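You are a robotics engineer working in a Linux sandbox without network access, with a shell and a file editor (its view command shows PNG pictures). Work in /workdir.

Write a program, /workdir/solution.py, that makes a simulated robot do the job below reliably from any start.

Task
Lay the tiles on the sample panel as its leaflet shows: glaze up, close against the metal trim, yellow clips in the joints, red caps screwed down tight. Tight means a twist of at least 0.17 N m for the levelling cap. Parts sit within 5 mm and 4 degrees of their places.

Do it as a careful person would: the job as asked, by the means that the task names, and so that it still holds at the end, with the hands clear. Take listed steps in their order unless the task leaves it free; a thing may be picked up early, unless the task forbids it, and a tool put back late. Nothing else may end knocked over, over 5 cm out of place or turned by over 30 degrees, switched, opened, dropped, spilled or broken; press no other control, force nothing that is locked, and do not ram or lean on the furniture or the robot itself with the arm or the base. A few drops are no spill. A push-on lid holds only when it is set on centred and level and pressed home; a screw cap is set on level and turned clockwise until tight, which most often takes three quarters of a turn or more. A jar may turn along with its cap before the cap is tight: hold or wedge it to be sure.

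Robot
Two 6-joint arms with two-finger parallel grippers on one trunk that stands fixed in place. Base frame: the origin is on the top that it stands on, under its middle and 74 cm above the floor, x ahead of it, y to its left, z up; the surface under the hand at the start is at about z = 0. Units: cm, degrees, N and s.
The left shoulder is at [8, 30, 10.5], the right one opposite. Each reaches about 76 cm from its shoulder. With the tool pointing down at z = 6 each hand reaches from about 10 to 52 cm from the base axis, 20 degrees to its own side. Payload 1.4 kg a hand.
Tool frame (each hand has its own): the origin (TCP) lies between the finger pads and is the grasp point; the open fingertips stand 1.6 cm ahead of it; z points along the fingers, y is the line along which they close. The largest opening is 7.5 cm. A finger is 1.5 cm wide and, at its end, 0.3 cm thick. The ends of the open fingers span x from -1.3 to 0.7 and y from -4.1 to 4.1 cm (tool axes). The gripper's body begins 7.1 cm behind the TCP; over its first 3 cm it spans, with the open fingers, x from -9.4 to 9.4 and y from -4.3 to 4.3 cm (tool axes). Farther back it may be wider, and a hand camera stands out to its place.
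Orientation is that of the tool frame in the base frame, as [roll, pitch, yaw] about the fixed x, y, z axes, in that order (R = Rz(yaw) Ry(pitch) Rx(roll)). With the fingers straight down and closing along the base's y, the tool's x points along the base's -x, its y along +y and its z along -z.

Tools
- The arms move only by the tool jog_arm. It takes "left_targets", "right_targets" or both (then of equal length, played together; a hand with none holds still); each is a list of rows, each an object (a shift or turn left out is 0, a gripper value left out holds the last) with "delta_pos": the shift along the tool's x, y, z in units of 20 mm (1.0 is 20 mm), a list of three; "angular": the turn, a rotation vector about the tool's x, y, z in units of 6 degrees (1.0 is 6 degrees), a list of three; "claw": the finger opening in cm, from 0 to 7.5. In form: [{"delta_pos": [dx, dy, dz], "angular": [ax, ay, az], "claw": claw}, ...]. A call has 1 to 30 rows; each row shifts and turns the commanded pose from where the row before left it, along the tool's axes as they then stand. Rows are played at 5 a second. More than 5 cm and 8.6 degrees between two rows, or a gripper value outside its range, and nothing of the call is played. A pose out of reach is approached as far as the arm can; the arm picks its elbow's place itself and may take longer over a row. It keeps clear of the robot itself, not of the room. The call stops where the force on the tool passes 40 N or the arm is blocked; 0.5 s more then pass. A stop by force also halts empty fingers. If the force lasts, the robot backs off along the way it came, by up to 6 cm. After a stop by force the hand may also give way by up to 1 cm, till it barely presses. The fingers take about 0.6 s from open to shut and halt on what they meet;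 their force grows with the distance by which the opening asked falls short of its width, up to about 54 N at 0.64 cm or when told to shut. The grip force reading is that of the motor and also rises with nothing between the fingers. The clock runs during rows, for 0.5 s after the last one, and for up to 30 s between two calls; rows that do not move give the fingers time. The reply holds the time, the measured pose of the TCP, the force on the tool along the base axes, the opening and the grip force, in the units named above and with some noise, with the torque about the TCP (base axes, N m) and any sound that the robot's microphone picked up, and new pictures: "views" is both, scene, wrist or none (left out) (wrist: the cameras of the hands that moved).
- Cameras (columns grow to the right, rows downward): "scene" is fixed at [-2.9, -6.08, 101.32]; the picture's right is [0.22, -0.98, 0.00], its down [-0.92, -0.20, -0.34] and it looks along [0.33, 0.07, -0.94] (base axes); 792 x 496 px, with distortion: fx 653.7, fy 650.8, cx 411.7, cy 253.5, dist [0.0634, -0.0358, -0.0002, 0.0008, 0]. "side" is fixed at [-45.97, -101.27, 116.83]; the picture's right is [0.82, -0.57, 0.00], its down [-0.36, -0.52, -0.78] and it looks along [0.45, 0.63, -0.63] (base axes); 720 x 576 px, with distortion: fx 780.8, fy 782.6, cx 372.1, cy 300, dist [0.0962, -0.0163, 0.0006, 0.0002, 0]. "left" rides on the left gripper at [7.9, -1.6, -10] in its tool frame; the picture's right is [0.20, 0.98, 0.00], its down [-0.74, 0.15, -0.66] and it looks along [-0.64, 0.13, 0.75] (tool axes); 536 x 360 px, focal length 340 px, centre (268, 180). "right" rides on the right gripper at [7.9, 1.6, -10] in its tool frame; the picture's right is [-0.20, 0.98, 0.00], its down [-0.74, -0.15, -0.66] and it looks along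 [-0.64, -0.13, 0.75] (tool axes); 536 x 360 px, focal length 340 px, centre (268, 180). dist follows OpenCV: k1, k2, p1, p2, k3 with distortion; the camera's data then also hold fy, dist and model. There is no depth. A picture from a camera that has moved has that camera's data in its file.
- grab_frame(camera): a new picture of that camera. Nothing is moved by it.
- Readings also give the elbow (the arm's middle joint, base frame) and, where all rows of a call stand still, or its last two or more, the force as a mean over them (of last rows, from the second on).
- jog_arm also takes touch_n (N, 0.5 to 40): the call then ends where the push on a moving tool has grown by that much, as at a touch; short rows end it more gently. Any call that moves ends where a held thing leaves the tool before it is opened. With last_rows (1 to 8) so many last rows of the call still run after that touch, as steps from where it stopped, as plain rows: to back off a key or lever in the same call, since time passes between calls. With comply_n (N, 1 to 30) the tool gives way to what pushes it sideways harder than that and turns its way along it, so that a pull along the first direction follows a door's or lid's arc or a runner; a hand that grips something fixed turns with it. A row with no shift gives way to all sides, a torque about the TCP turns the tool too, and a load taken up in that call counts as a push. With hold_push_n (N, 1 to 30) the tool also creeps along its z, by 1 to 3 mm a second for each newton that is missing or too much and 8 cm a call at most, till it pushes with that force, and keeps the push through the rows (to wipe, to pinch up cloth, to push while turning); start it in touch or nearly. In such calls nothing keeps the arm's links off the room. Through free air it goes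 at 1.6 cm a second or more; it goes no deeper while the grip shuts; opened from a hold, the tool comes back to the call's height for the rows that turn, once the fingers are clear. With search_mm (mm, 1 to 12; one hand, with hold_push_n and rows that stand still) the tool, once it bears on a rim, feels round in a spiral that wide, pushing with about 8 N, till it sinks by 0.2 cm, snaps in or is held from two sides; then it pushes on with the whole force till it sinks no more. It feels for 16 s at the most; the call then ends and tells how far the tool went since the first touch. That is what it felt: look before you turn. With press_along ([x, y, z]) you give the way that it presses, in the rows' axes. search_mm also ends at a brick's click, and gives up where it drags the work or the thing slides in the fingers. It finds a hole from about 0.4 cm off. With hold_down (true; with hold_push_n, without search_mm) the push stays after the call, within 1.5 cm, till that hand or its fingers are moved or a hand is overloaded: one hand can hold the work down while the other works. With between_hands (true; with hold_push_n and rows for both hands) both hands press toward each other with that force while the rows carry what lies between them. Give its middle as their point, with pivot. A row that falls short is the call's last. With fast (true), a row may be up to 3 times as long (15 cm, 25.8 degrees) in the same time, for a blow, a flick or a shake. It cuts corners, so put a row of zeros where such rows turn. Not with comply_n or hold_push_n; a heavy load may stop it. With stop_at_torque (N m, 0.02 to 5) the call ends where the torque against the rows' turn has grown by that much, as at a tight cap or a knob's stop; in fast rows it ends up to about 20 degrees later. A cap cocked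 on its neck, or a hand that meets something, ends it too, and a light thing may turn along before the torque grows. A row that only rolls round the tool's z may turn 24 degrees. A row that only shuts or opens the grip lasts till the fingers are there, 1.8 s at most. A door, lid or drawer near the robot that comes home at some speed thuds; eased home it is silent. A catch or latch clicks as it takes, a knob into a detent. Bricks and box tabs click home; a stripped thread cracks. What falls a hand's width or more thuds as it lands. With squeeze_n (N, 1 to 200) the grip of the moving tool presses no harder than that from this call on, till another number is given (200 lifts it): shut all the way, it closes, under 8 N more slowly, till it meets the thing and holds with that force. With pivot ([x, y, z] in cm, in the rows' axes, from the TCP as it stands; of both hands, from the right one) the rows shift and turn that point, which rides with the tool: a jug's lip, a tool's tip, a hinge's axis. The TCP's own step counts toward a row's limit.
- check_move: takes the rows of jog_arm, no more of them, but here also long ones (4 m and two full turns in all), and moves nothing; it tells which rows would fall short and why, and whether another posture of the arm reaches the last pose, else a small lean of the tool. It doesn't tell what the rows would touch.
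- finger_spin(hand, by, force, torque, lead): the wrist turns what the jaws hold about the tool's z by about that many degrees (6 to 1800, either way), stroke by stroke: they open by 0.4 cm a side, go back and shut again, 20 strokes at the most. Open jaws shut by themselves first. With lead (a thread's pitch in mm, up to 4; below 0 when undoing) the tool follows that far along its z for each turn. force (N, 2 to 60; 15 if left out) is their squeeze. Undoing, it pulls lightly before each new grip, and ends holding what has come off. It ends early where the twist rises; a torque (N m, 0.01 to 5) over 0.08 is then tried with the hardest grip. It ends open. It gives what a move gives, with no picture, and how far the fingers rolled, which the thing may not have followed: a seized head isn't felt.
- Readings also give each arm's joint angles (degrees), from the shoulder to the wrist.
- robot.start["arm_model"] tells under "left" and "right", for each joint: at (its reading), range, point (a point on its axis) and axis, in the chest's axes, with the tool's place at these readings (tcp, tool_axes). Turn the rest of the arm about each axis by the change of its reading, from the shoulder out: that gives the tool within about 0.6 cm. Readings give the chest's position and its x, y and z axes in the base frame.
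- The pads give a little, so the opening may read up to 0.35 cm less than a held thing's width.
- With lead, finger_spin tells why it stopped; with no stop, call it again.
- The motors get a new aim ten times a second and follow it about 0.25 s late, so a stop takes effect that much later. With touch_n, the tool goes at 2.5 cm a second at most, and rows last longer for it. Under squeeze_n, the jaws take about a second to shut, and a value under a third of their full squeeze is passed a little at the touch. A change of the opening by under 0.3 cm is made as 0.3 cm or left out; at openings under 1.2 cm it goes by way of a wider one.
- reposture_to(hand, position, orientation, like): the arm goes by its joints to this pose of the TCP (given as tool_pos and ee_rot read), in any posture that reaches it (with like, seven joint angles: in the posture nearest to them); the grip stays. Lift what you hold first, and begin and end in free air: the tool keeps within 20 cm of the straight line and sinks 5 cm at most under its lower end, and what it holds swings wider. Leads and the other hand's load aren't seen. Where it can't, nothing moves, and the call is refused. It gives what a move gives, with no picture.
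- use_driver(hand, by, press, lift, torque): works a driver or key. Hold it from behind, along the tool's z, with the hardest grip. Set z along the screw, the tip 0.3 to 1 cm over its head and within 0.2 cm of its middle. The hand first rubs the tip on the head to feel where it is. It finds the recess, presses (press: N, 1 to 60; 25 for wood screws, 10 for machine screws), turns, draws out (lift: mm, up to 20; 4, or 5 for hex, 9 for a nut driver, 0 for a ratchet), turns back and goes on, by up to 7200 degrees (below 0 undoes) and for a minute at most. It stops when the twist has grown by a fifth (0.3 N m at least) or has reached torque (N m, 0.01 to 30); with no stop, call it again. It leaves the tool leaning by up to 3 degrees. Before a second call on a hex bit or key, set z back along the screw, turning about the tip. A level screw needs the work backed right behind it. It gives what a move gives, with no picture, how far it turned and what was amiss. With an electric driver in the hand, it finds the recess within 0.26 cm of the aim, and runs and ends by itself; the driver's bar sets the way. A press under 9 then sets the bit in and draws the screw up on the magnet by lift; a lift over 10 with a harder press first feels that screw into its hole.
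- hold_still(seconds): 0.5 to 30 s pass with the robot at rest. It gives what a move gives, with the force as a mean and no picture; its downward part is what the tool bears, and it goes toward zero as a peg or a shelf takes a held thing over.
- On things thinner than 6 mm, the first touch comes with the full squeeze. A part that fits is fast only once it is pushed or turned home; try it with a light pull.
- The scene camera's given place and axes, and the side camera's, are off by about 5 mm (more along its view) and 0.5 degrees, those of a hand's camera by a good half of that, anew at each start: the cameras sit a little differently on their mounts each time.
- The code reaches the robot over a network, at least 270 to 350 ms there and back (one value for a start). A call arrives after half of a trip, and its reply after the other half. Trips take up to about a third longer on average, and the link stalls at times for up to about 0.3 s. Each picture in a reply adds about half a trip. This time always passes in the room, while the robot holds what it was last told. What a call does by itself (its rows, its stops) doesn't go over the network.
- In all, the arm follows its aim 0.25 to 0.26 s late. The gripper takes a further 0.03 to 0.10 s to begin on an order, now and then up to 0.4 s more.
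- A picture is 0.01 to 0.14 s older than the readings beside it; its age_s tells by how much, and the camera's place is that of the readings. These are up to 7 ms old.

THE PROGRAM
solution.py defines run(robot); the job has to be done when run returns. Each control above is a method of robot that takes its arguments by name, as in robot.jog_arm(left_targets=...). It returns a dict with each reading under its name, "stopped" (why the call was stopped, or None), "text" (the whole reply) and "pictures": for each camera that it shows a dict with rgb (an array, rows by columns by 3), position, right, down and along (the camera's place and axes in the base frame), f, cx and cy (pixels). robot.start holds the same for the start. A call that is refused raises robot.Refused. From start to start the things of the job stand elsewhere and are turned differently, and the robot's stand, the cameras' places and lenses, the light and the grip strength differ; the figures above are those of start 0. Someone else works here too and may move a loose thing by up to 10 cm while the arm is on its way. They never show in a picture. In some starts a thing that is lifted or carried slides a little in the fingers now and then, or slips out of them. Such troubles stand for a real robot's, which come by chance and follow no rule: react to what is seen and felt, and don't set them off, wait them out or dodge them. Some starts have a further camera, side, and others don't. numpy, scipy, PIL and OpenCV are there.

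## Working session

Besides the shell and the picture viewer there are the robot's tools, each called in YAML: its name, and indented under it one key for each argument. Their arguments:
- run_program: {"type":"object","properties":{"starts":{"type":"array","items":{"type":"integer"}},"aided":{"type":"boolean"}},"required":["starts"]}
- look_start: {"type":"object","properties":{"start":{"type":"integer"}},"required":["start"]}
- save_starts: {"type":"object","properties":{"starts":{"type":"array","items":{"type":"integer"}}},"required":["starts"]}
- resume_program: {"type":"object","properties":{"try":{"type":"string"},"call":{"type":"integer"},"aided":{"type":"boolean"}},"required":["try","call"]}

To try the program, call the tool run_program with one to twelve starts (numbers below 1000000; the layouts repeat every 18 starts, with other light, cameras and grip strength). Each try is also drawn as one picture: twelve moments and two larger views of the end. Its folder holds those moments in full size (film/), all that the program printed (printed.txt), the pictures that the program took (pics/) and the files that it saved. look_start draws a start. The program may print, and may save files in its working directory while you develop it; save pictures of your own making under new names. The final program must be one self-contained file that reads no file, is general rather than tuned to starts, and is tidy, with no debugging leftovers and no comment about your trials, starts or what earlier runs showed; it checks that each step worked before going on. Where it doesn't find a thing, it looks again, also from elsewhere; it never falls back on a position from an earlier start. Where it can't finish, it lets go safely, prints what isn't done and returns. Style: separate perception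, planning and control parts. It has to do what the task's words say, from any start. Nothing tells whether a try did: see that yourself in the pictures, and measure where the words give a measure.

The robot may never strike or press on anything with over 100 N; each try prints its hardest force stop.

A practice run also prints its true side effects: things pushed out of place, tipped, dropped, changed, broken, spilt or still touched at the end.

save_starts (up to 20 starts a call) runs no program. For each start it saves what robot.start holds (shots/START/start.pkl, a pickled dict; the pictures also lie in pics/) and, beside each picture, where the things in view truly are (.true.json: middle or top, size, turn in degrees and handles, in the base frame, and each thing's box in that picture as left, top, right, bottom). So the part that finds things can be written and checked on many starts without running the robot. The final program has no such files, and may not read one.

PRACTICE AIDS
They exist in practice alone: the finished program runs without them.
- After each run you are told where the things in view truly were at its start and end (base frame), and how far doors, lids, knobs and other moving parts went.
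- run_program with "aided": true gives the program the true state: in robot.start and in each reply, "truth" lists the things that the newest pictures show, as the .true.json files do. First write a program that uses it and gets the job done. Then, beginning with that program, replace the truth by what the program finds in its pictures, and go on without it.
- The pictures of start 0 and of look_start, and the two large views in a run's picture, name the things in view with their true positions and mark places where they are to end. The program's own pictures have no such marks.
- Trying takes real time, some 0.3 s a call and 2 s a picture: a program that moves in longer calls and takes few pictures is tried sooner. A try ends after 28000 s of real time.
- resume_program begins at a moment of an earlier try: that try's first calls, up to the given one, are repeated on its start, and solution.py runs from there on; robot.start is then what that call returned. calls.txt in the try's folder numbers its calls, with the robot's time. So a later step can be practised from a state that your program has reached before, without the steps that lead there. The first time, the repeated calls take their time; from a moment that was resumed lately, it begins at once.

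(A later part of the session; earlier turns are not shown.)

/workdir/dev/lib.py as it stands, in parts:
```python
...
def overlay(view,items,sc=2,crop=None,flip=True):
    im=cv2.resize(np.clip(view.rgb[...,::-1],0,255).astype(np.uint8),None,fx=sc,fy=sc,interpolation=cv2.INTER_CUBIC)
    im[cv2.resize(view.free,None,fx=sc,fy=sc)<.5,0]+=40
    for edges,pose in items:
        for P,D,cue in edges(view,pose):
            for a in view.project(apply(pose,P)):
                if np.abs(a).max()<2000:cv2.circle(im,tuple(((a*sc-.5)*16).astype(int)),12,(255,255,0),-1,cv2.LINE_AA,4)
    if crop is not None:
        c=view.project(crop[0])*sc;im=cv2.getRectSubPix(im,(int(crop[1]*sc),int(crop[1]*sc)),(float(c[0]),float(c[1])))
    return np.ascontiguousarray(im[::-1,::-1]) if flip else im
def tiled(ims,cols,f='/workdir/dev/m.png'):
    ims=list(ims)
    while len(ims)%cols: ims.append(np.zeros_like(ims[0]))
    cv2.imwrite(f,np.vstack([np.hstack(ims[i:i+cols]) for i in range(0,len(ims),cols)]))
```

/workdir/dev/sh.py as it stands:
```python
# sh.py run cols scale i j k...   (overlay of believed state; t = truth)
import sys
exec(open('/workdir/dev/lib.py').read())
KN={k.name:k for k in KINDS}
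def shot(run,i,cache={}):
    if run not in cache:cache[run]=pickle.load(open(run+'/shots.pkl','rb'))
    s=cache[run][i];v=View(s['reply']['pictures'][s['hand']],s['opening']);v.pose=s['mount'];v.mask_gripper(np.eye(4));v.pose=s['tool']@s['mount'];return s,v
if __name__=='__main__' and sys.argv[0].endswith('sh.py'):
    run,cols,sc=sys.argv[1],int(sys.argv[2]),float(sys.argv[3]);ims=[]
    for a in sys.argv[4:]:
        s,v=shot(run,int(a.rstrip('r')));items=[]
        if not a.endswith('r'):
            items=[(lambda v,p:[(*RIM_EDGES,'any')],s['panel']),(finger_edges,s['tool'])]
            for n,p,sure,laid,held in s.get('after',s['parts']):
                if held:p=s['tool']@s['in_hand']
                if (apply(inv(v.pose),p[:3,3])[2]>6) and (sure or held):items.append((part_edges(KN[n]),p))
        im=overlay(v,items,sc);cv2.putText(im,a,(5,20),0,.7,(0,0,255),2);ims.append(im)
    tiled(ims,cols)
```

View /workdir/dev/m.png

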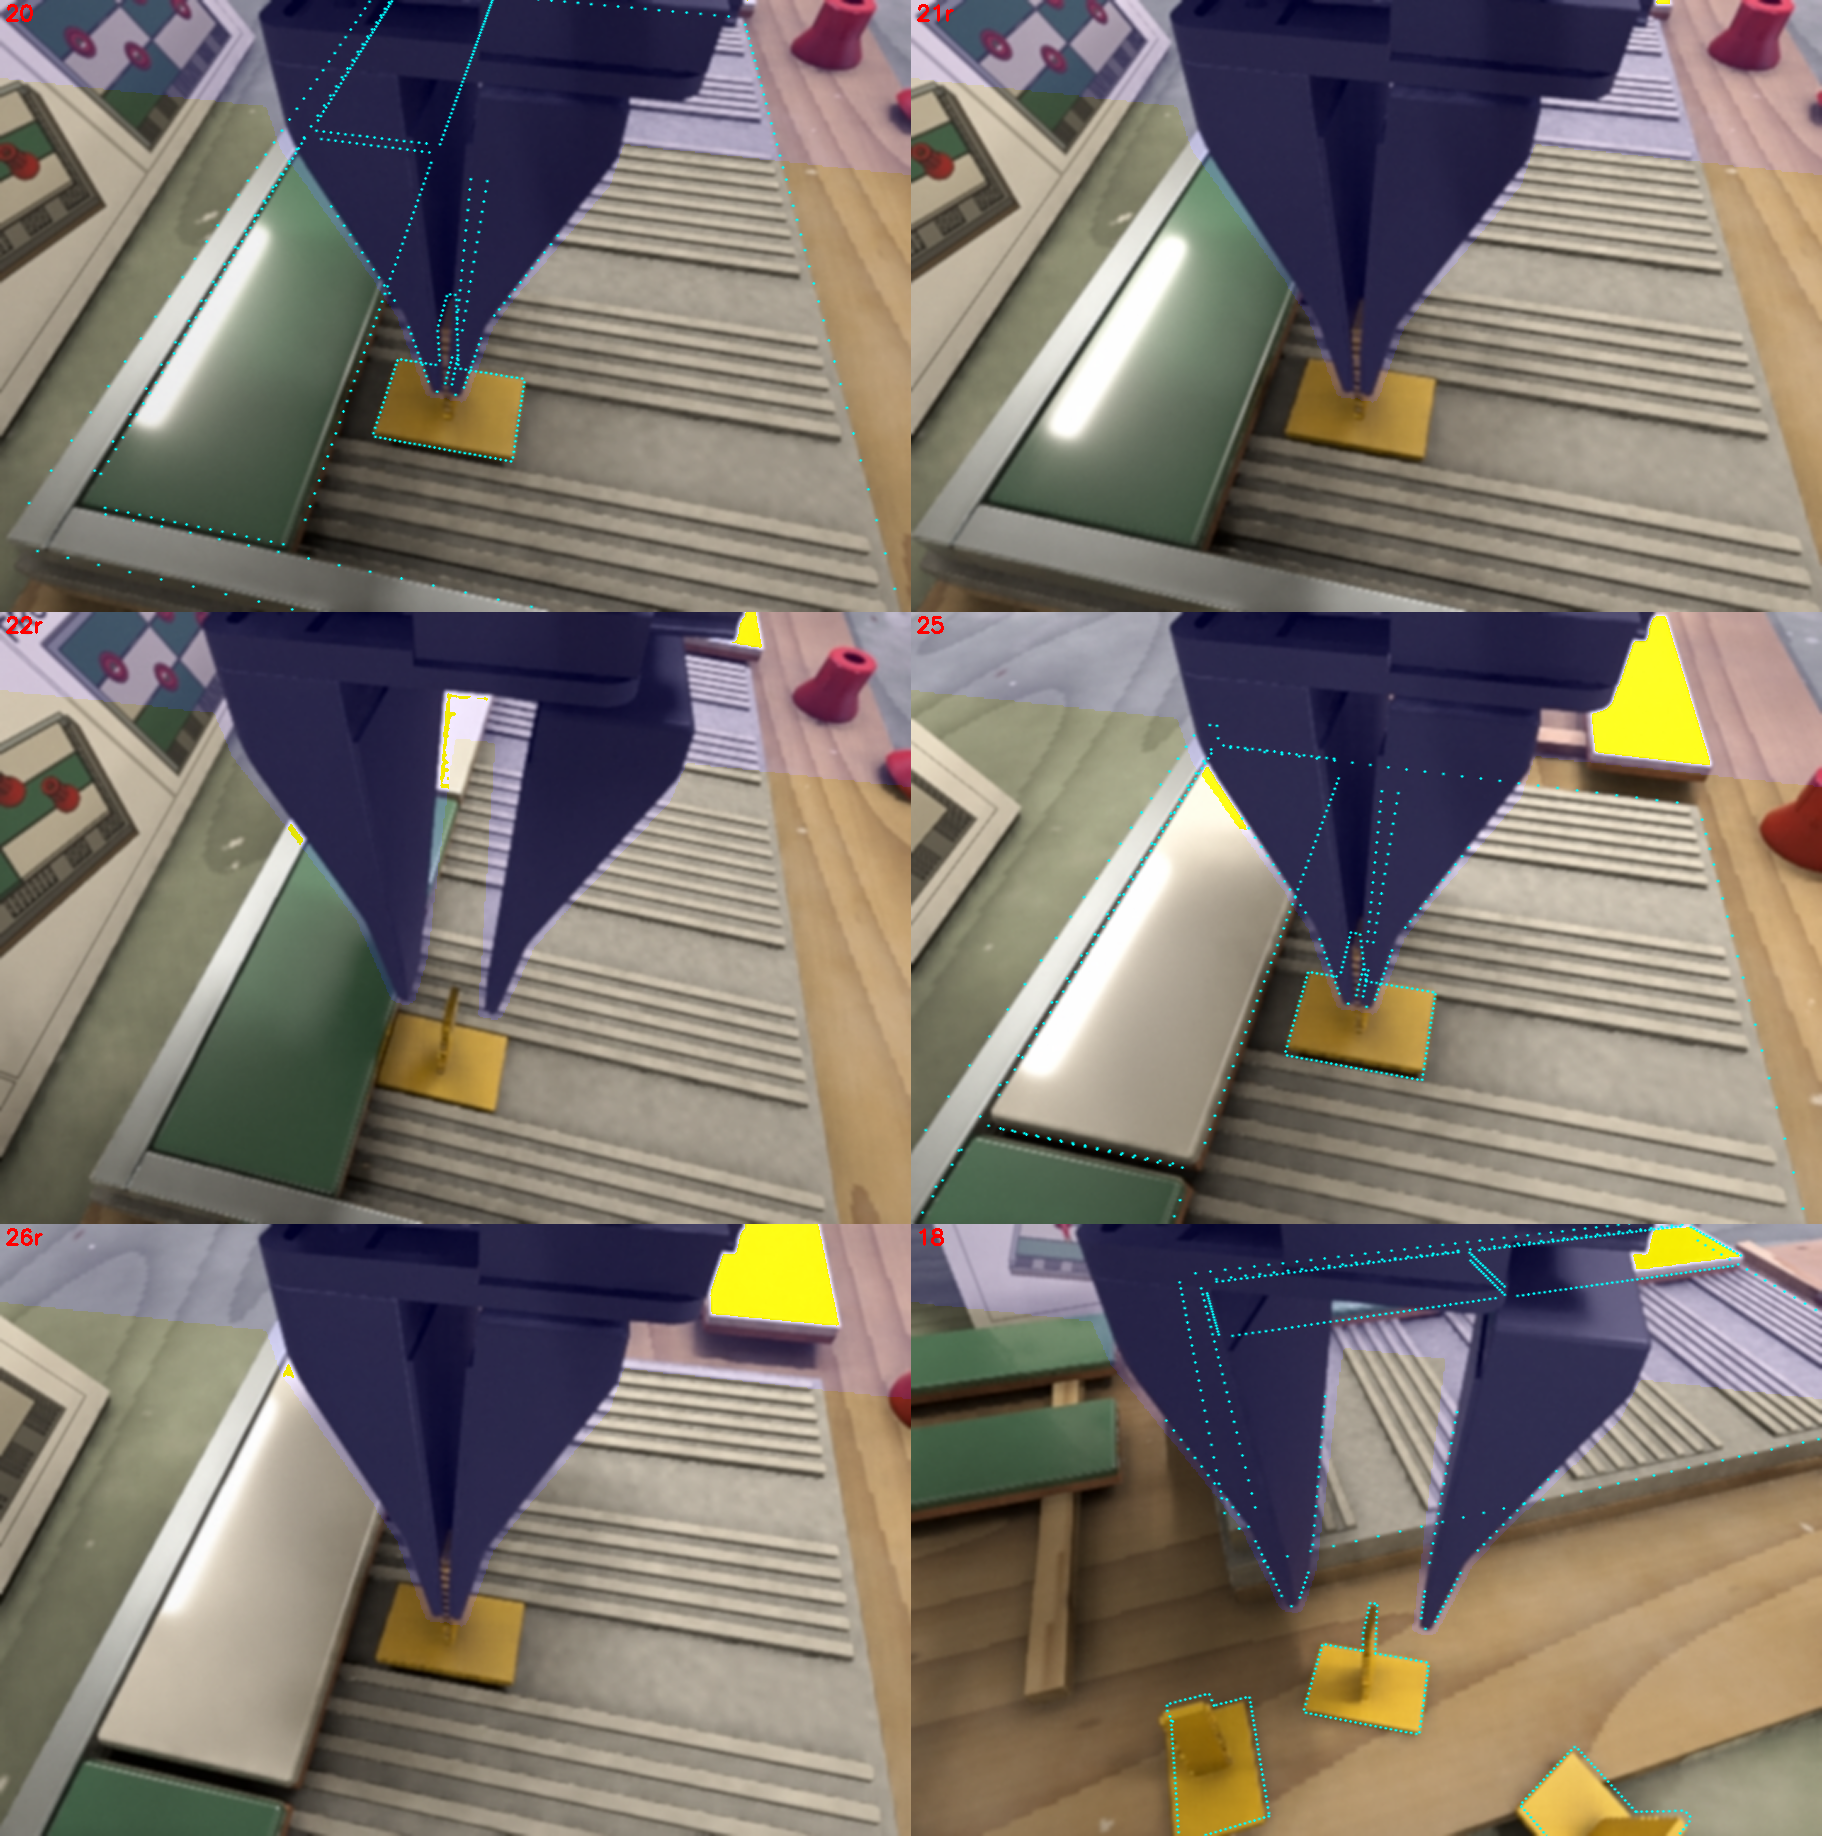

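```bash
cd /workdir && cat > dev/zoom.py <<'E'
# zoom.py cols size scale run:i:cx:cy(in flipped px at scale 1) ...
import sys
exec(open('/workdir/dev/sh.py').read().split("if __name__")[0])
cols,size,sc=int(sys.argv[1]),int(sys.argv[2]),int(sys.argv[3]);ims=[]
for a in sys.argv[4:]:
    r,i,cx,cy=a.split(':');r=glob.glob('runs/%s_*'%r)[0];s,v=shot(r,int(i));im=np.ascontiguousarray(s['reply']['pictures'][s['hand']]['rgb'][::-1,::-1,::-1])
    c=cv2.getRectSubPix(im,(size,size),(float(cx)+.5,float(cy)+.5));c=(255*(c/255.)**.7).astype(np.uint8);ims.append(cv2.resize(c,None,fx=sc,fy=sc,interpolation=cv2.INTER_CUBIC))
tiled(ims,cols)
E
python dev/zoom.py 3 110 5 011:22:262:260 011:21:262:240 010:4:262:250 010:0:270:260 010:0:135:300 010:3:270:270
```

```text
(no output)
```

View /workdir/dev/m.png

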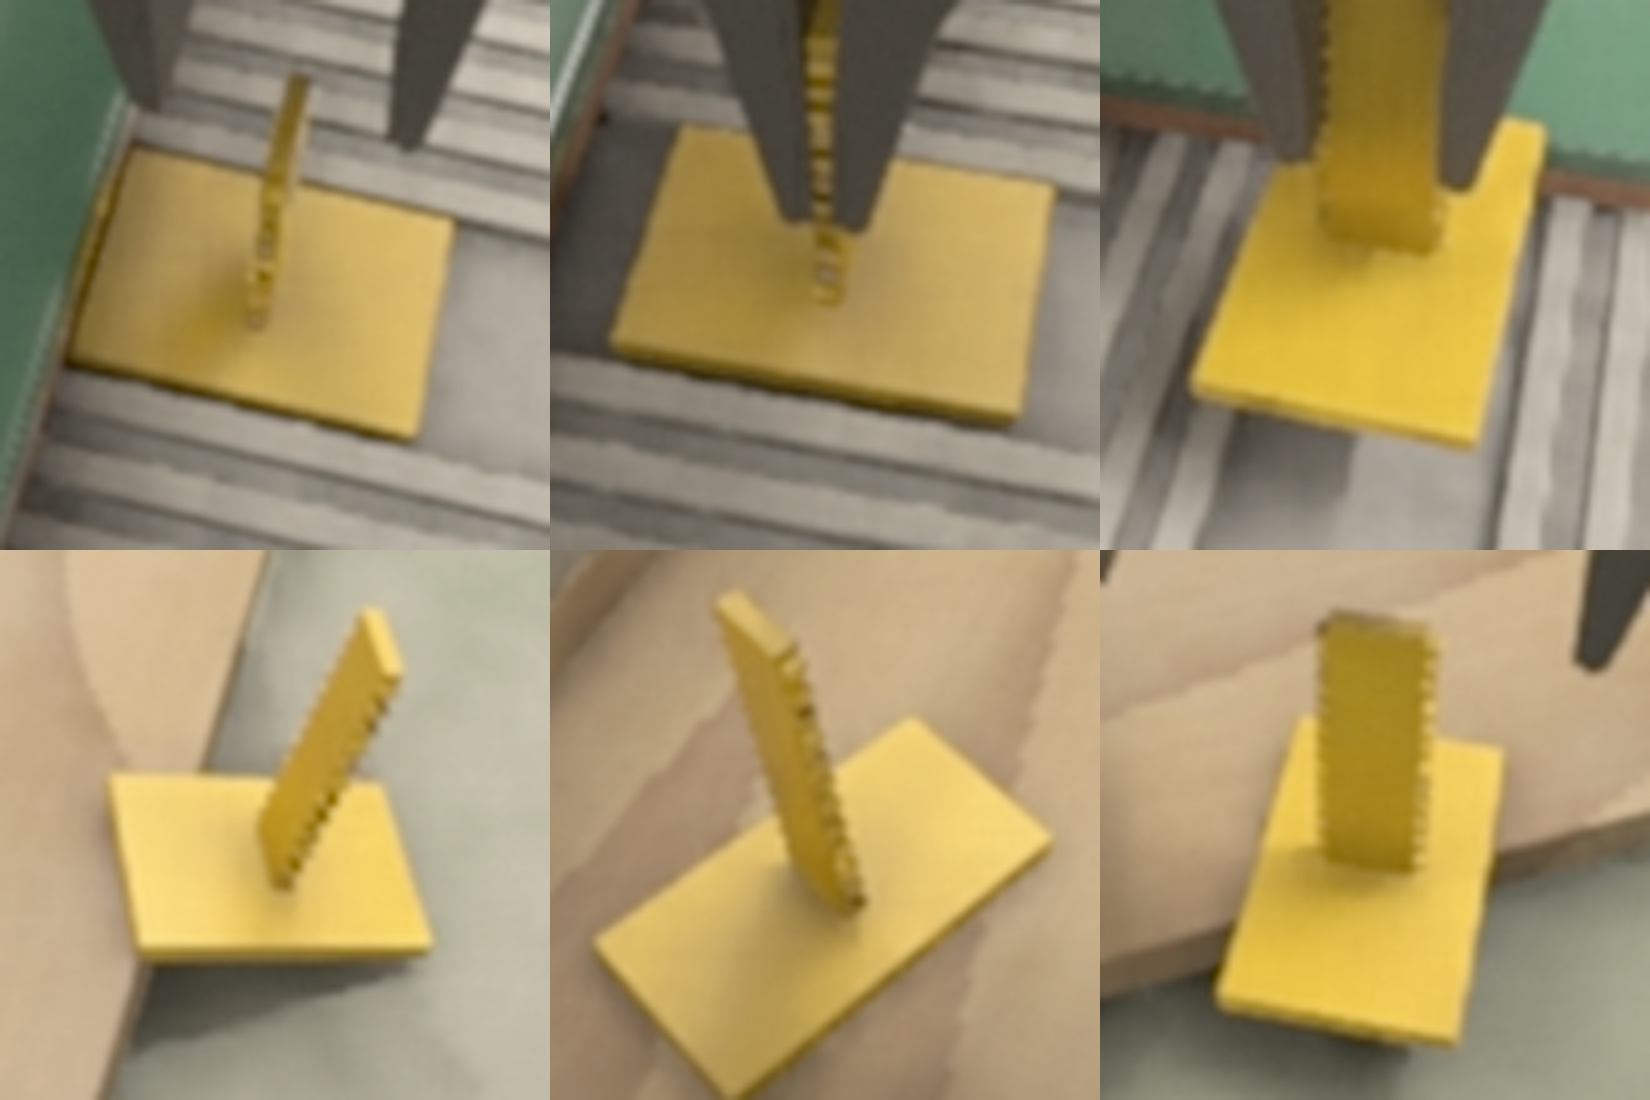

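```bash
cd /workdir && sed -i "s/items=\[(lambda v,p:\[(\*RIM_EDGES,'any')\],s\['panel'\]),(finger_edges,s\['tool'\])\]/items=[(panel_edges,s['panel']),(finger_edges,s['tool'])]/" dev/sh.py && python - <<'E'
s=open('/workdir/dev/lib.py').read()
s=s.replace("    im[cv2.resize(view.free,None,fx=sc,fy=sc)<.5,0]+=40\n","    m=cv2.resize(view.free,None,fx=sc,fy=sc)<.5;im[m,0]=np.minimum(im[m,0].astype(int)+30,255)\n")
s=s.replace("if np.abs(a).max()<2000:","if 0<a[0]<536 and 0<a[1]<360 and view.free[int(a[1]),int(a[0])]:")
open('/workdir/dev/lib.py','w').write(s)
E
python dev/sh.py runs/011_start0 2 1.8 2 4 7 11
```

```text
(no output)
```

View /workdir/dev/m.png

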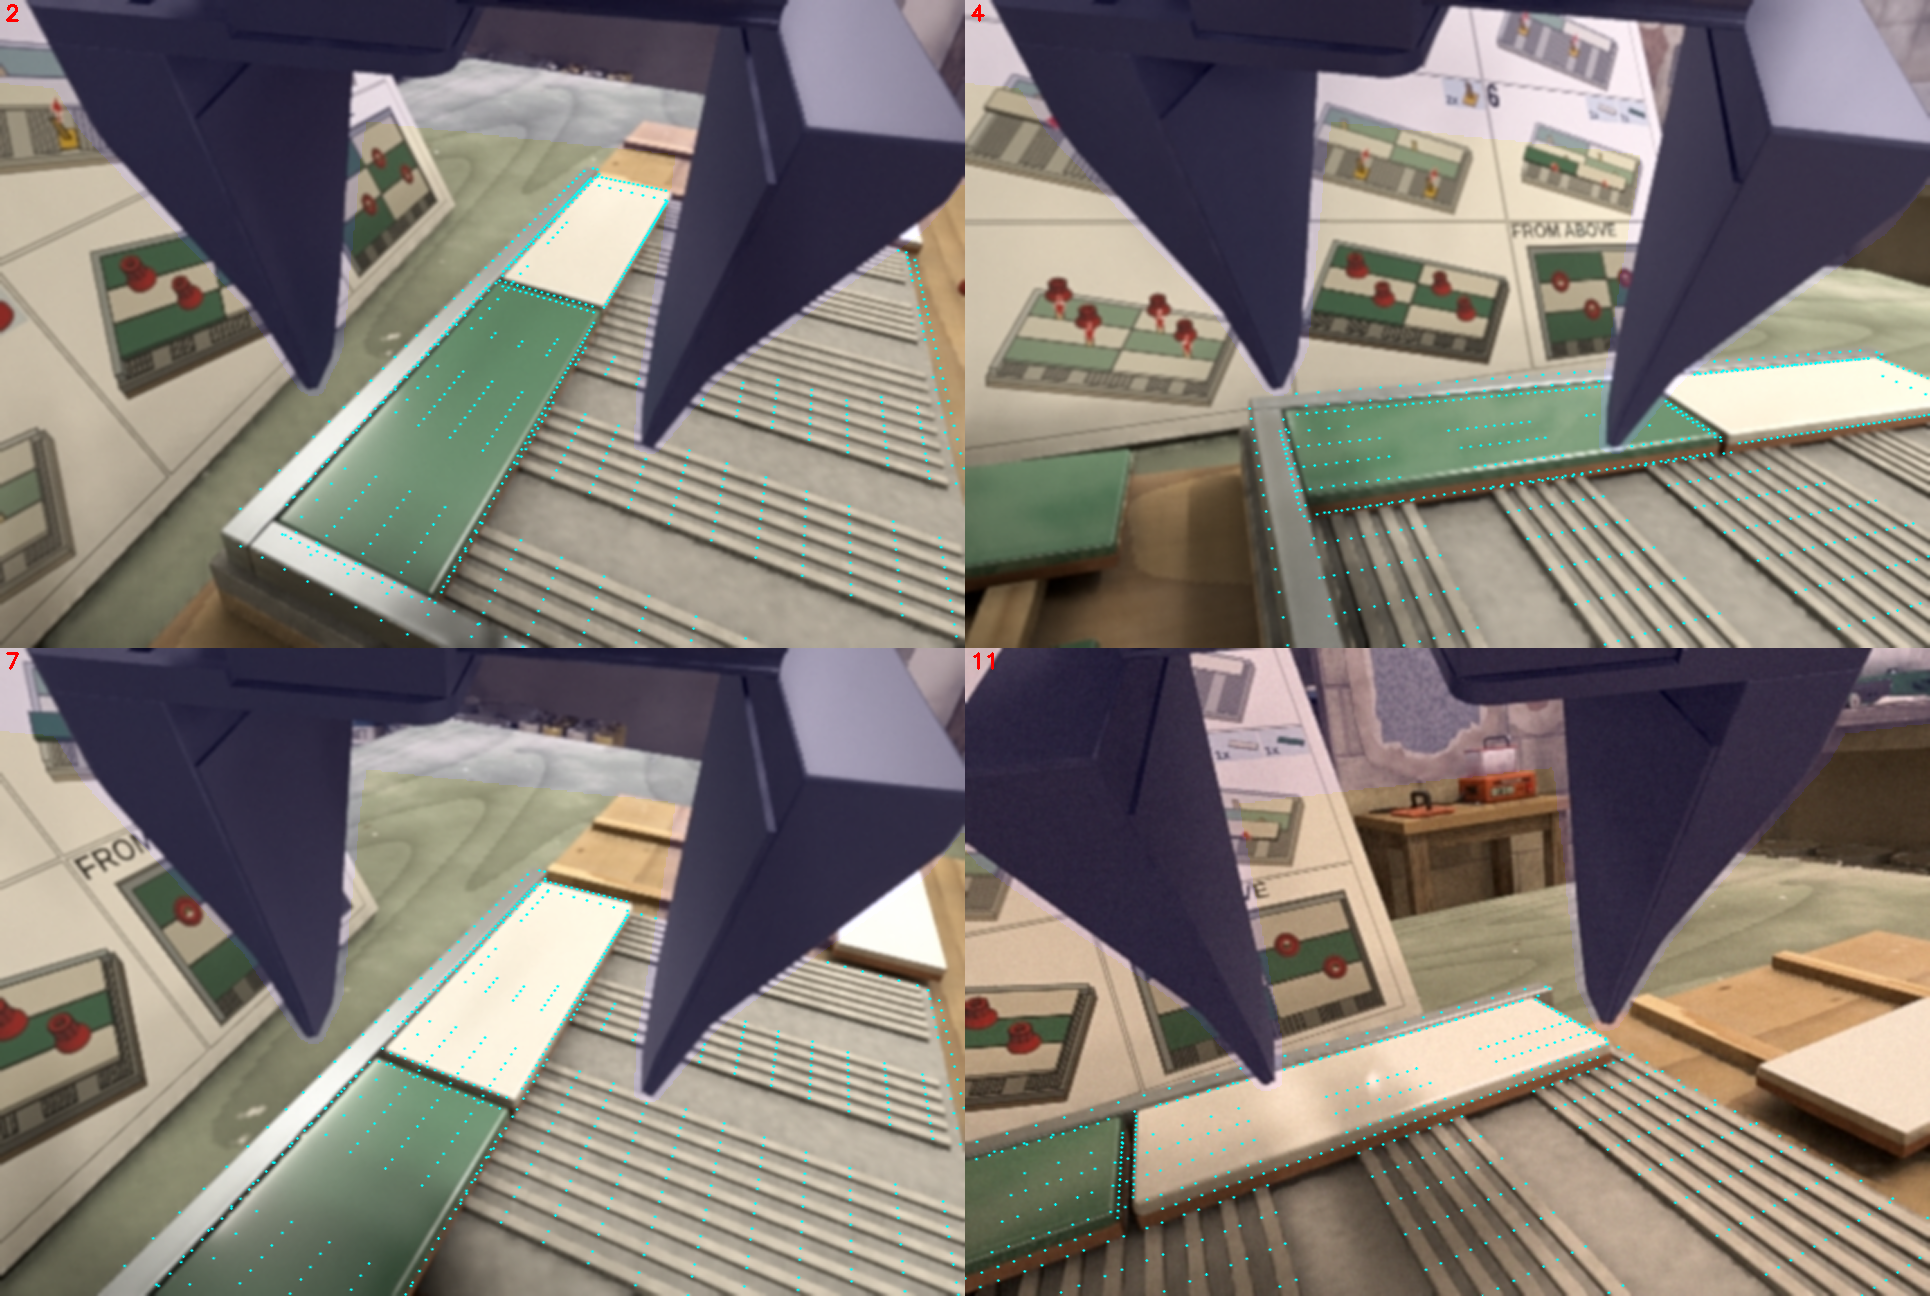

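```bash
cd /workdir && python dev/zoom.py 3 120 5 011:4:400:240 011:11:100:290 011:7:250:240 011:2:210:290 011:5:270:230 011:13:270:230 011:0:270:230 011:12:270:230 011:8:270:250
```

```text
(no output)
```

View /workdir/dev/m.png

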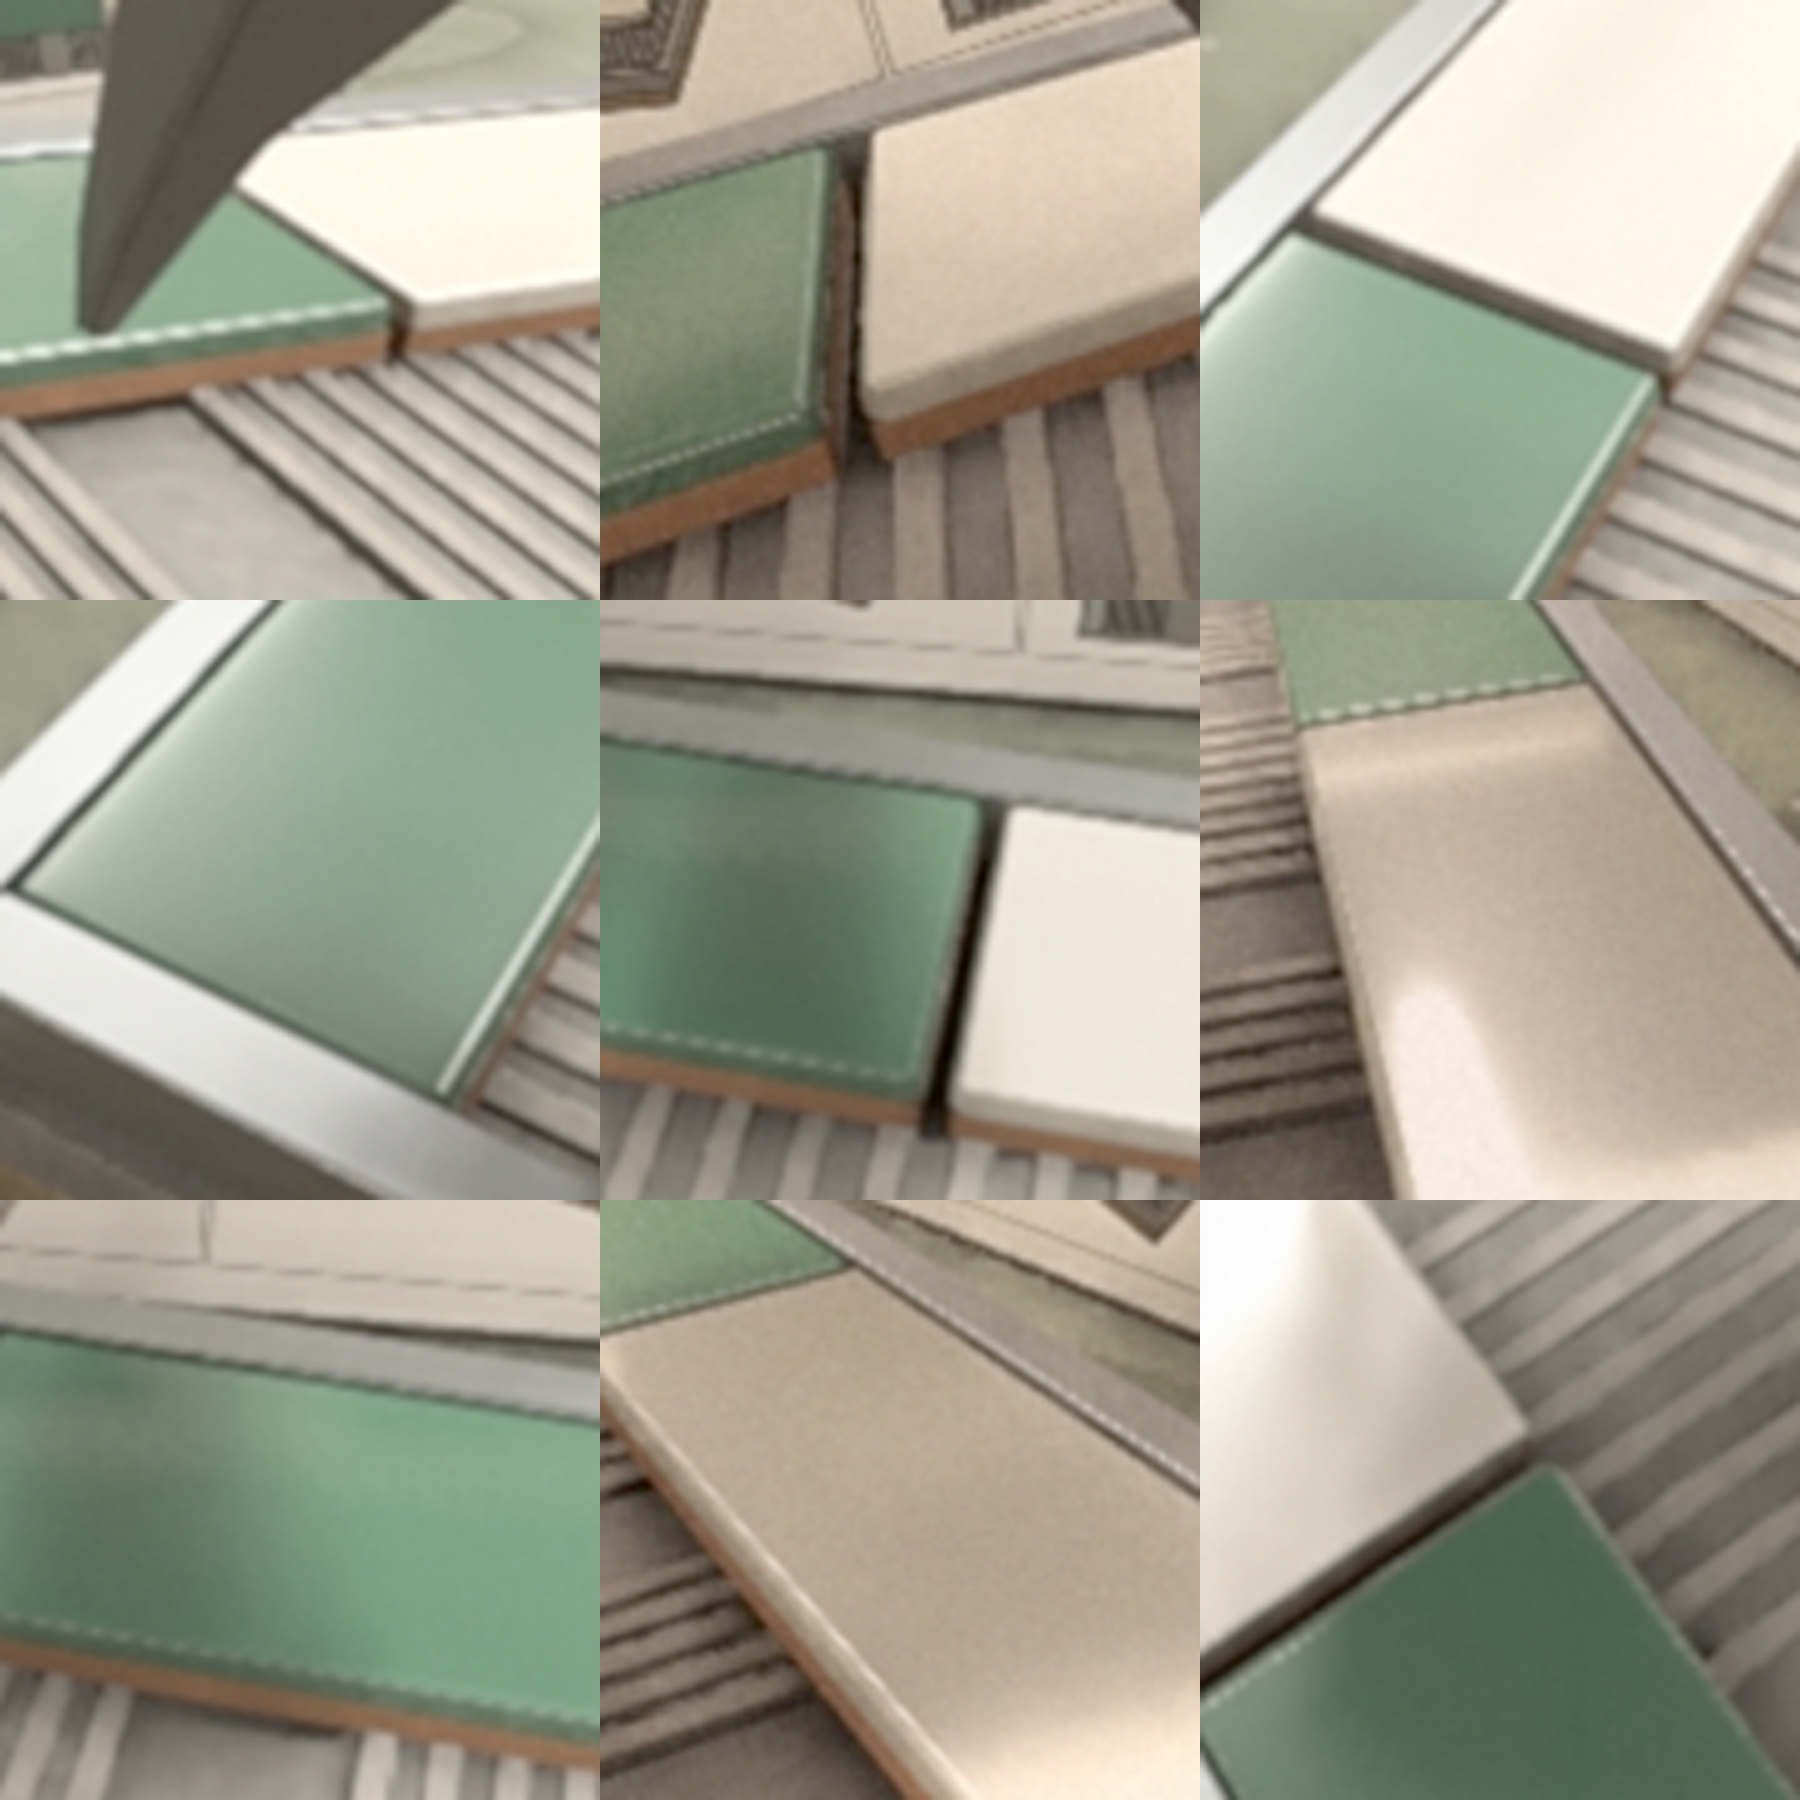

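```bash
cd /workdir && python - <<'E'
import pickle,glob
seen=set()
for r in ('007','008','010','011'):
    for s in pickle.load(open(glob.glob('runs/%s_*/shots.pkl'%r)[0],'rb')):
        for t in s['reply']['truth']:
            k=(t['name'],tuple(t['size']),tuple(t.get('foot_top_z',())),t['centre'][2],t['tilt'])
            if k not in seen and any(w in t['name'] for w in('tile','clip','cap')):seen.add(k);print(k,{a:b for a,b in t.items() if a not in('name','size','foot_top_z','tilt','yaw','centre')})
E
cat dev/ba.py | head -120
```

```text
('tile sample panel', (33.0, 20.0, 3.5), (0.9, 4.4), 2.7, 0) {}
('green brick tile', (15.0, 5.0, 0.9), (1.7, 2.6), 2.2, 0) {}
('white brick tile', (15.0, 5.0, 0.9), (1.7, 2.6), 2.2, 0) {}
('levelling clip', (2.4, 3.6, 4.0), (0.9, 4.9), 2.9, 0) {}
('levelling clip', (2.4, 3.6, 4.0), (0.0, 5.0), 2.5, 16) {}
('levelling cap', (3.7, 3.7, 3.0), (-0.2, 4.3), 2.1, 20) {}
('levelling cap', (3.7, 3.7, 3.0), (-0.3, 4.7), 2.2, 27) {}
('levelling cap', (3.7, 3.7, 3.0), (0.9, 3.9), 2.4, 0) {}
('levelling cap', (3.7, 3.7, 3.0), (0.0, 3.0), 1.5, 0) {}
('tile sample kit board', (84.0, 30.0, 1.7), (0.0, 1.7), 0.9, 0) {}
('green brick tile', (15.0, 5.0, 0.9), (4.8, 6.0), 5.4, 1) {}
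('green brick tile', (15.0, 5.0, 0.9), (3.4, 4.3), 3.9, 0) {}
('white brick tile', (15.0, 5.0, 0.9), (4.4, 5.6), 5.0, 1) {}
('white brick tile', (15.0, 5.0, 0.9), (3.4, 4.3), 3.9, 0) {}
('green brick tile', (15.0, 5.0, 0.9), (5.0, 6.1), 5.5, 1) {}
('levelling clip', (2.4, 3.6, 4.0), (5.1, 9.2), 7.2, 1) {}
('levelling clip', (2.4, 3.6, 4.0), (5.2, 9.2), 7.2, 1) {}
('levelling clip', (2.4, 3.6, 4.0), (3.5, 7.6), 5.5, 1) {}
('levelling clip', (2.4, 3.6, 4.0), (3.2, 7.2), 5.2, 0) {}
('levelling clip', (2.4, 3.6, 4.0), (3.1, 7.1), 5.1, 0) {}
('levelling clip', (2.4, 3.6, 4.0), (5.0, 9.0), 7.0, 2) {}
('levelling clip', (2.4, 3.6, 4.0), (3.3, 7.4), 5.4, 1) {}
('levelling clip', (2.4, 3.6, 4.0), (3.1, 7.4), 5.2, 8) {}
from u import *
from scipy.optimize import least_squares
from scipy.ndimage import gaussian_filter1d
import sys
ORG=np.array([47.5,25.0,0])
G=dict(zr=3.35,zs=3.1,zt=4.4,w=0.36,ue=-18.3,un=-19.0,uo=1.0,vo=1.0,vr=-32.0,tl=-18.1,tr=-31.9,uo2=1.0,vo2=1.0)
RV=np.r_[np.linspace(-0.5,-3.3,5),np.linspace(-6.3,-9.3,5),np.linspace(-12.3,-18.65,8),np.linspace(-21.65,-24.7,5),np.linspace(-27.7,-31.4,6)]
def samp(im,uv):
    sh=uv.shape[:-1];uv=uv.reshape(-1,2).astype(np.float32)-0.5
    n=len(uv);pad=(-n)%1000;uv=np.vstack([uv,np.zeros((pad,2),np.float32)]).reshape(-1,1000,2)
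    o=cv2.remap(im,uv[...,0],uv[...,1],cv2.INTER_LINEAR,borderMode=cv2.BORDER_CONSTANT,borderValue=0)
    return o.reshape((-1,)+im.shape[2:])[:n].reshape(sh+im.shape[2:])
def prep(p,mask):
    g=np.log(p['rgb'].astype(np.float32).mean(2)+8);p['g']=cv2.GaussianBlur(g,(0,0),0.6);p['free']=mask.astype(np.float32)
    p['lg']=cv2.GaussianBlur(np.log(p['rgb'].astype(np.float32)+8),(0,0),0.6)
def coarse(p,T):
    T=T.copy();H,W=p['g'].shape
    v,u=np.mgrid[0:H,0:W];ray=np.dstack([(u+.5-p['cx'])/p['f'],(v+.5-p['cy'])/p['f'],np.ones((H,W))])
    def inpanel(T,m):
        rw=ray@T[:3,:3].T;t=(G['zr']-T[2,3])/np.minimum(rw[...,2],-1e-3);X=T[:3,3]+rw*t[...,None]-ORG
        return (X[...,0]<-m)&(X[...,0]>-18.3+m)&(X[...,1]<2)&(X[...,1]>-33)&(p['free']>0)
    m=inpanel(T,1.0)
    g=cv2.GaussianBlur(p['g'],(0,0),1);gx=cv2.Sobel(g,5,1,0)/8;gy=cv2.Sobel(g,5,0,1)/8
    a,b,c=[cv2.GaussianBlur(x,(0,0),2.5) for x in(gx*gx,gx*gy,gy*gy)]
    th=0.5*np.arctan2(2*b,a-c);coh=np.hypot(a-c,2*b)
    s=m&(coh>1e-4)&(coh>0.8*(a+c))
    r=ray[s];t=np.c_[-np.sin(th[s]),np.cos(th[s]),np.zeros(s.sum())];n=np.cross(r,t);n/=np.linalg.norm(n,axis=1)[:,None]
    d=T[0,:3].copy()
    for sg in (0.1,0.07,0.04,0.02,0.02,0.01,0.01):
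        w=1/(1+(n@d/sg)**2)**2;e=np.linalg.eigh((n*w[:,None]).T@n)[1][:,0];d=e*np.sign(e@d)
    dw=T[:3,:3]@d;Rc=Rot.from_rotvec(np.cross(dw,[1,0,0])).as_matrix()
    piv=T[:3,3]+T[:3,2]*12.7
    T[:3,:3]=Rc@T[:3,:3];T[:3,3]=piv+Rc@(T[:3,3]-piv)
    m=inpanel(T,1.0);rw=ray[m]@T[:3,:3].T;phi=np.arctan2(rw[:,1],-rw[:,2])
    k=((phi+1.6)/0.001).astype(int);cnt=np.bincount(k,minlength=3200);prof=np.bincount(k,p['g'][m],3200)
    cnt=gaussian_filter1d(cnt.astype(float),1.5);prof=gaussian_filter1d(prof,1.5)/np.maximum(cnt,1e-6);ok=cnt>3
    lanes=np.concatenate([np.array([-.7,0,.7])+c for c in(-4.8,-10.8,-20.15,-26.2)])
    vs=np.r_[RV,lanes];cv,cz=T[1,3]-ORG[1],T[2,3]-G['zr']
    best=(-1e9,)
    dv,dz=np.meshgrid(np.arange(-2.5,2.5,.08),np.arange(-2,2,.12));dv=dv.ravel();dz=dz.ravel()
    pv=piv-T[:3,3]
    for roll in np.radians(np.arange(-7,7.1,.5)):
        Rr=Rot.from_rotvec([roll,0,0]).as_matrix();o=pv-Rr@pv
        I=[];O=1
        for off in(0,-.37,.37):
            kk=np.clip(((np.arctan2(vs[None]+off-(cv+o[1]+dv)[:,None],(cz+o[2]+dz)[:,None])-roll+1.6)/0.001).astype(int),0,3199);I.append(prof[kk]);O=O*ok[kk]
        r=np.minimum(I[0]-I[1],I[0]-I[2]);sc=(np.clip(r[:,:29],-.1,.1)*O[:,:29]).sum(1)-(np.clip(np.abs(I[0]-I[1])+np.abs(I[0]-I[2]),0,.1)[:,29:]*O[:,29:]).sum(1)
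        i=sc.argmax()
        if sc[i]>best[0]:best=(sc[i],Rr,o+[0,dv[i],dz[i]])
    T[:3,:3]=best[1]@T[:3,:3];T[:3,3]+=best[2]
    # u
    res=[]
    dus=np.arange(-3,3,.05)
    for du in dus:
        T2=T.copy();T2[0,3]+=du;s=0
        for uu,sg in((G['ue'],1),(-0.1,-1)):
            def con(u):
                o=[]
                for off in(0,-.37,.37):
                    uv=proj(p,np.c_[np.full(29,u),RV+off,np.full(29,G['zr'])]+ORG,T2);o.append((samp(p['g'],uv),samp(p['free'],uv)>.99))
                return np.clip(np.minimum(o[0][0]-o[1][0],o[0][0]-o[2][0]),0,.1),o[0][1]&o[1][1]&o[2][1]
            a,oa=con(uu+sg*.25);b,ob=con(uu-sg*.25);s+=((a-b)*oa*ob).sum()
        res.append(s)
    T[0,3]+=dus[np.argmax(gaussian_filter1d(res,2))]
    return T,best[0],max(res)
def model(G,RV):
    # list of (A,B,kind) ; kind 1: bright on the left of A->B seen from above, 0: any
    E=[];zr,zs,zt,w=G['zr'],G['zs'],G['zt'],G['w']/2
    for v in RV:
        E+=[([-17.8,v-w,zr],[-1,v-w,zr],1,10),([-1,v+w,zr],[-17.8,v+w,zr],1,10),([G['ue'],v+.1,zr],[G['ue'],v-.1,zr],1,1),([G.get('uf',-.1),v-.1,zr],[G.get('uf',-.1),v+.1,zr],1,1)]
    E+=[([0,-.5,zt],[0,-31.5,zt],0,40),([G['uo'],.5,zt],[G['uo'],-31.5,zt],0,40),([-.5,0,zt],[-17.6,0,zt],0,25),([.5,G['vo'],zt],[-17.6,G['vo'],zt],0,25),
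        ([G['un'],.5,zs],[G['un'],-31.5,zs],0,40),([-18.5,G['vr'],zs],[-.5,G['vr'],zs],0,25),([G['tl'],.2,zt],[G['tl'],.8,zt],0,2),([.2,G['tr'],zt],[.8,G['tr'],zt],0,2)]
    for c in(-4.8,-10.8,-20.15,-26.2):E.append(([0,c-.8,zs],[0,c+.8,zs],0,4))
    P=[];D=[];K=[];I=[]
    for i,(a,b,k,n) in enumerate(E):
        a=np.array(a);b=np.array(b);t=(np.arange(n)+.5)/n
        P.append(a+t[:,None]*(b-a));D.append(np.tile((b-a)/np.linalg.norm(b-a),(n,1)));K+=[k]*n;I+=[i]*n
    return np.vstack(P)+ORG,np.vstack(D),np.array(K),np.array(I)
def measure(p,T,M,rng):
    P,D,K,I=M;uv=proj(p,P,T);t=proj(p,P+.01*D,T)-uv;t/=np.linalg.norm(t,axis=1)[:,None]+1e-12;n=np.c_[t[:,1],-t[:,0]]
    o=np.arange(-rng-1,rng+1.01,.5);S=uv[:,None,None]+o[None,:,None,None]*n[:,None,None]+np.array([-1.5,0,1.5])[None,None,:,None]*t[:,None,None]
    pr=samp(p['lg'],S).mean(2);ok=(samp(p['free'],S)>.99).all((1,2))&(((P-T[:3,3])@T[:3,2])>2)
    sc=np.linalg.norm(proj(p,P+.1*np.cross([0,0,1],D),T)-uv,axis=1)*10
    ok&=(K==0)|(np.abs(((proj(p,P+.1*np.cross([0,0,1],D),T)-uv)*n).sum(1))*10>9)
    g=pr[:,2:]-pr[:,:-2];g=np.where(K[:,None]==1,g.mean(2),np.linalg.norm(g,axis=2)/1.7)
    j=np.clip((g*np.exp(-.5*(o[1:-1]/rng)**2)).argmax(1),1,g.shape[1]-2);r=np.arange(len(j))
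    a,b,c=g[r,j-1],g[r,j],g[r,j+1];ok&=(b>=a)&(b>=c)&(b>.015)
    d=o[1:-1][j]+.25*(a-c)/np.minimum(a-2*b+c,-1e-9)
    return np.where(ok)[0],(uv+d[:,None]*n)[ok],n[ok]
def step(T,x):
    T2=T.copy();T2[:3,:3]=Rot.from_rotvec(x[3:]*.05).as_matrix()@T[:3,:3];T2[:3,3]+=x[:3];return T2
def fit(p,T,M,rngs=(5,4,3,2.5,2)):
    for rng in rngs:
        i,q,n=measure(p,T,M,rng)
        s=least_squares(lambda x:((proj(p,M[0][i],step(T,x))-q)*n).sum(1),np.zeros(6),loss='cauchy',f_scale=rng/4);T=step(T,s.x)
    return T,len(i),np.median(np.abs(s.fun))
def draw(p,T,M,sc=2):
    im=cv2.resize(p['rgb'][...,::-1],None,fx=sc,fy=sc,interpolation=cv2.INTER_CUBIC)
    for a,b in zip(proj(p,M[0]-.1*M[1],T),proj(p,M[0]+.1*M[1],T)):
        if np.abs(a).max()<2000 and np.abs(b).max()<2000:cv2.line(im,tuple(((a*sc-.5)*16).astype(int)),tuple(((b*sc-.5)*16).astype(int)),(0,0,255),1,cv2.LINE_AA,4)
    return im[::-1,::-1]
def masks(P):
    o={}
    for h in('left','right'):
        mx=np.percentile([p['rgb'].mean(2) for hh,c,r,p in P if hh==h],75,axis=0)
        m=cv2.morphologyEx((mx<112).astype(np.uint8),cv2.MORPH_OPEN,np.ones((3,3)));n,l=cv2.connectedComponents(m)
        m=np.isin(l,[x for x in np.unique(l[-3]) if x]).astype(np.uint8)
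        o[h]=cv2.dilate(m,np.ones((7,7)))==0
    return o
if __name__=='__main__':
    P=pics('../runs/004_start0');mk=masks(P);M=model(G,RV);out=[]
    for k,(h,c,r,p) in enumerate(P):
        prep(p,mk[h]);T0=camT(p)
        try:T1,s1,s2=coarse(p,T0);T,n,e=fit(p,T1,M)
        except Exception as ex:print(k,'fail');continue
        tcp=np.array(r[h+'_tool_pos']);A=T@np.linalg.inv(T0)
        print(k,h,'%.2f %.2f'%(s1,s2),n,'%.2f'%e,'dtcp',A[:3,:3]@tcp+A[:3,3]-tcp,'rot',np.degrees(Rot.from_matrix(A[:3,:3]).as_rotvec()))
        out.append((k,T))
    pickle.dump(out,open('ba0.pkl','wb'))
```

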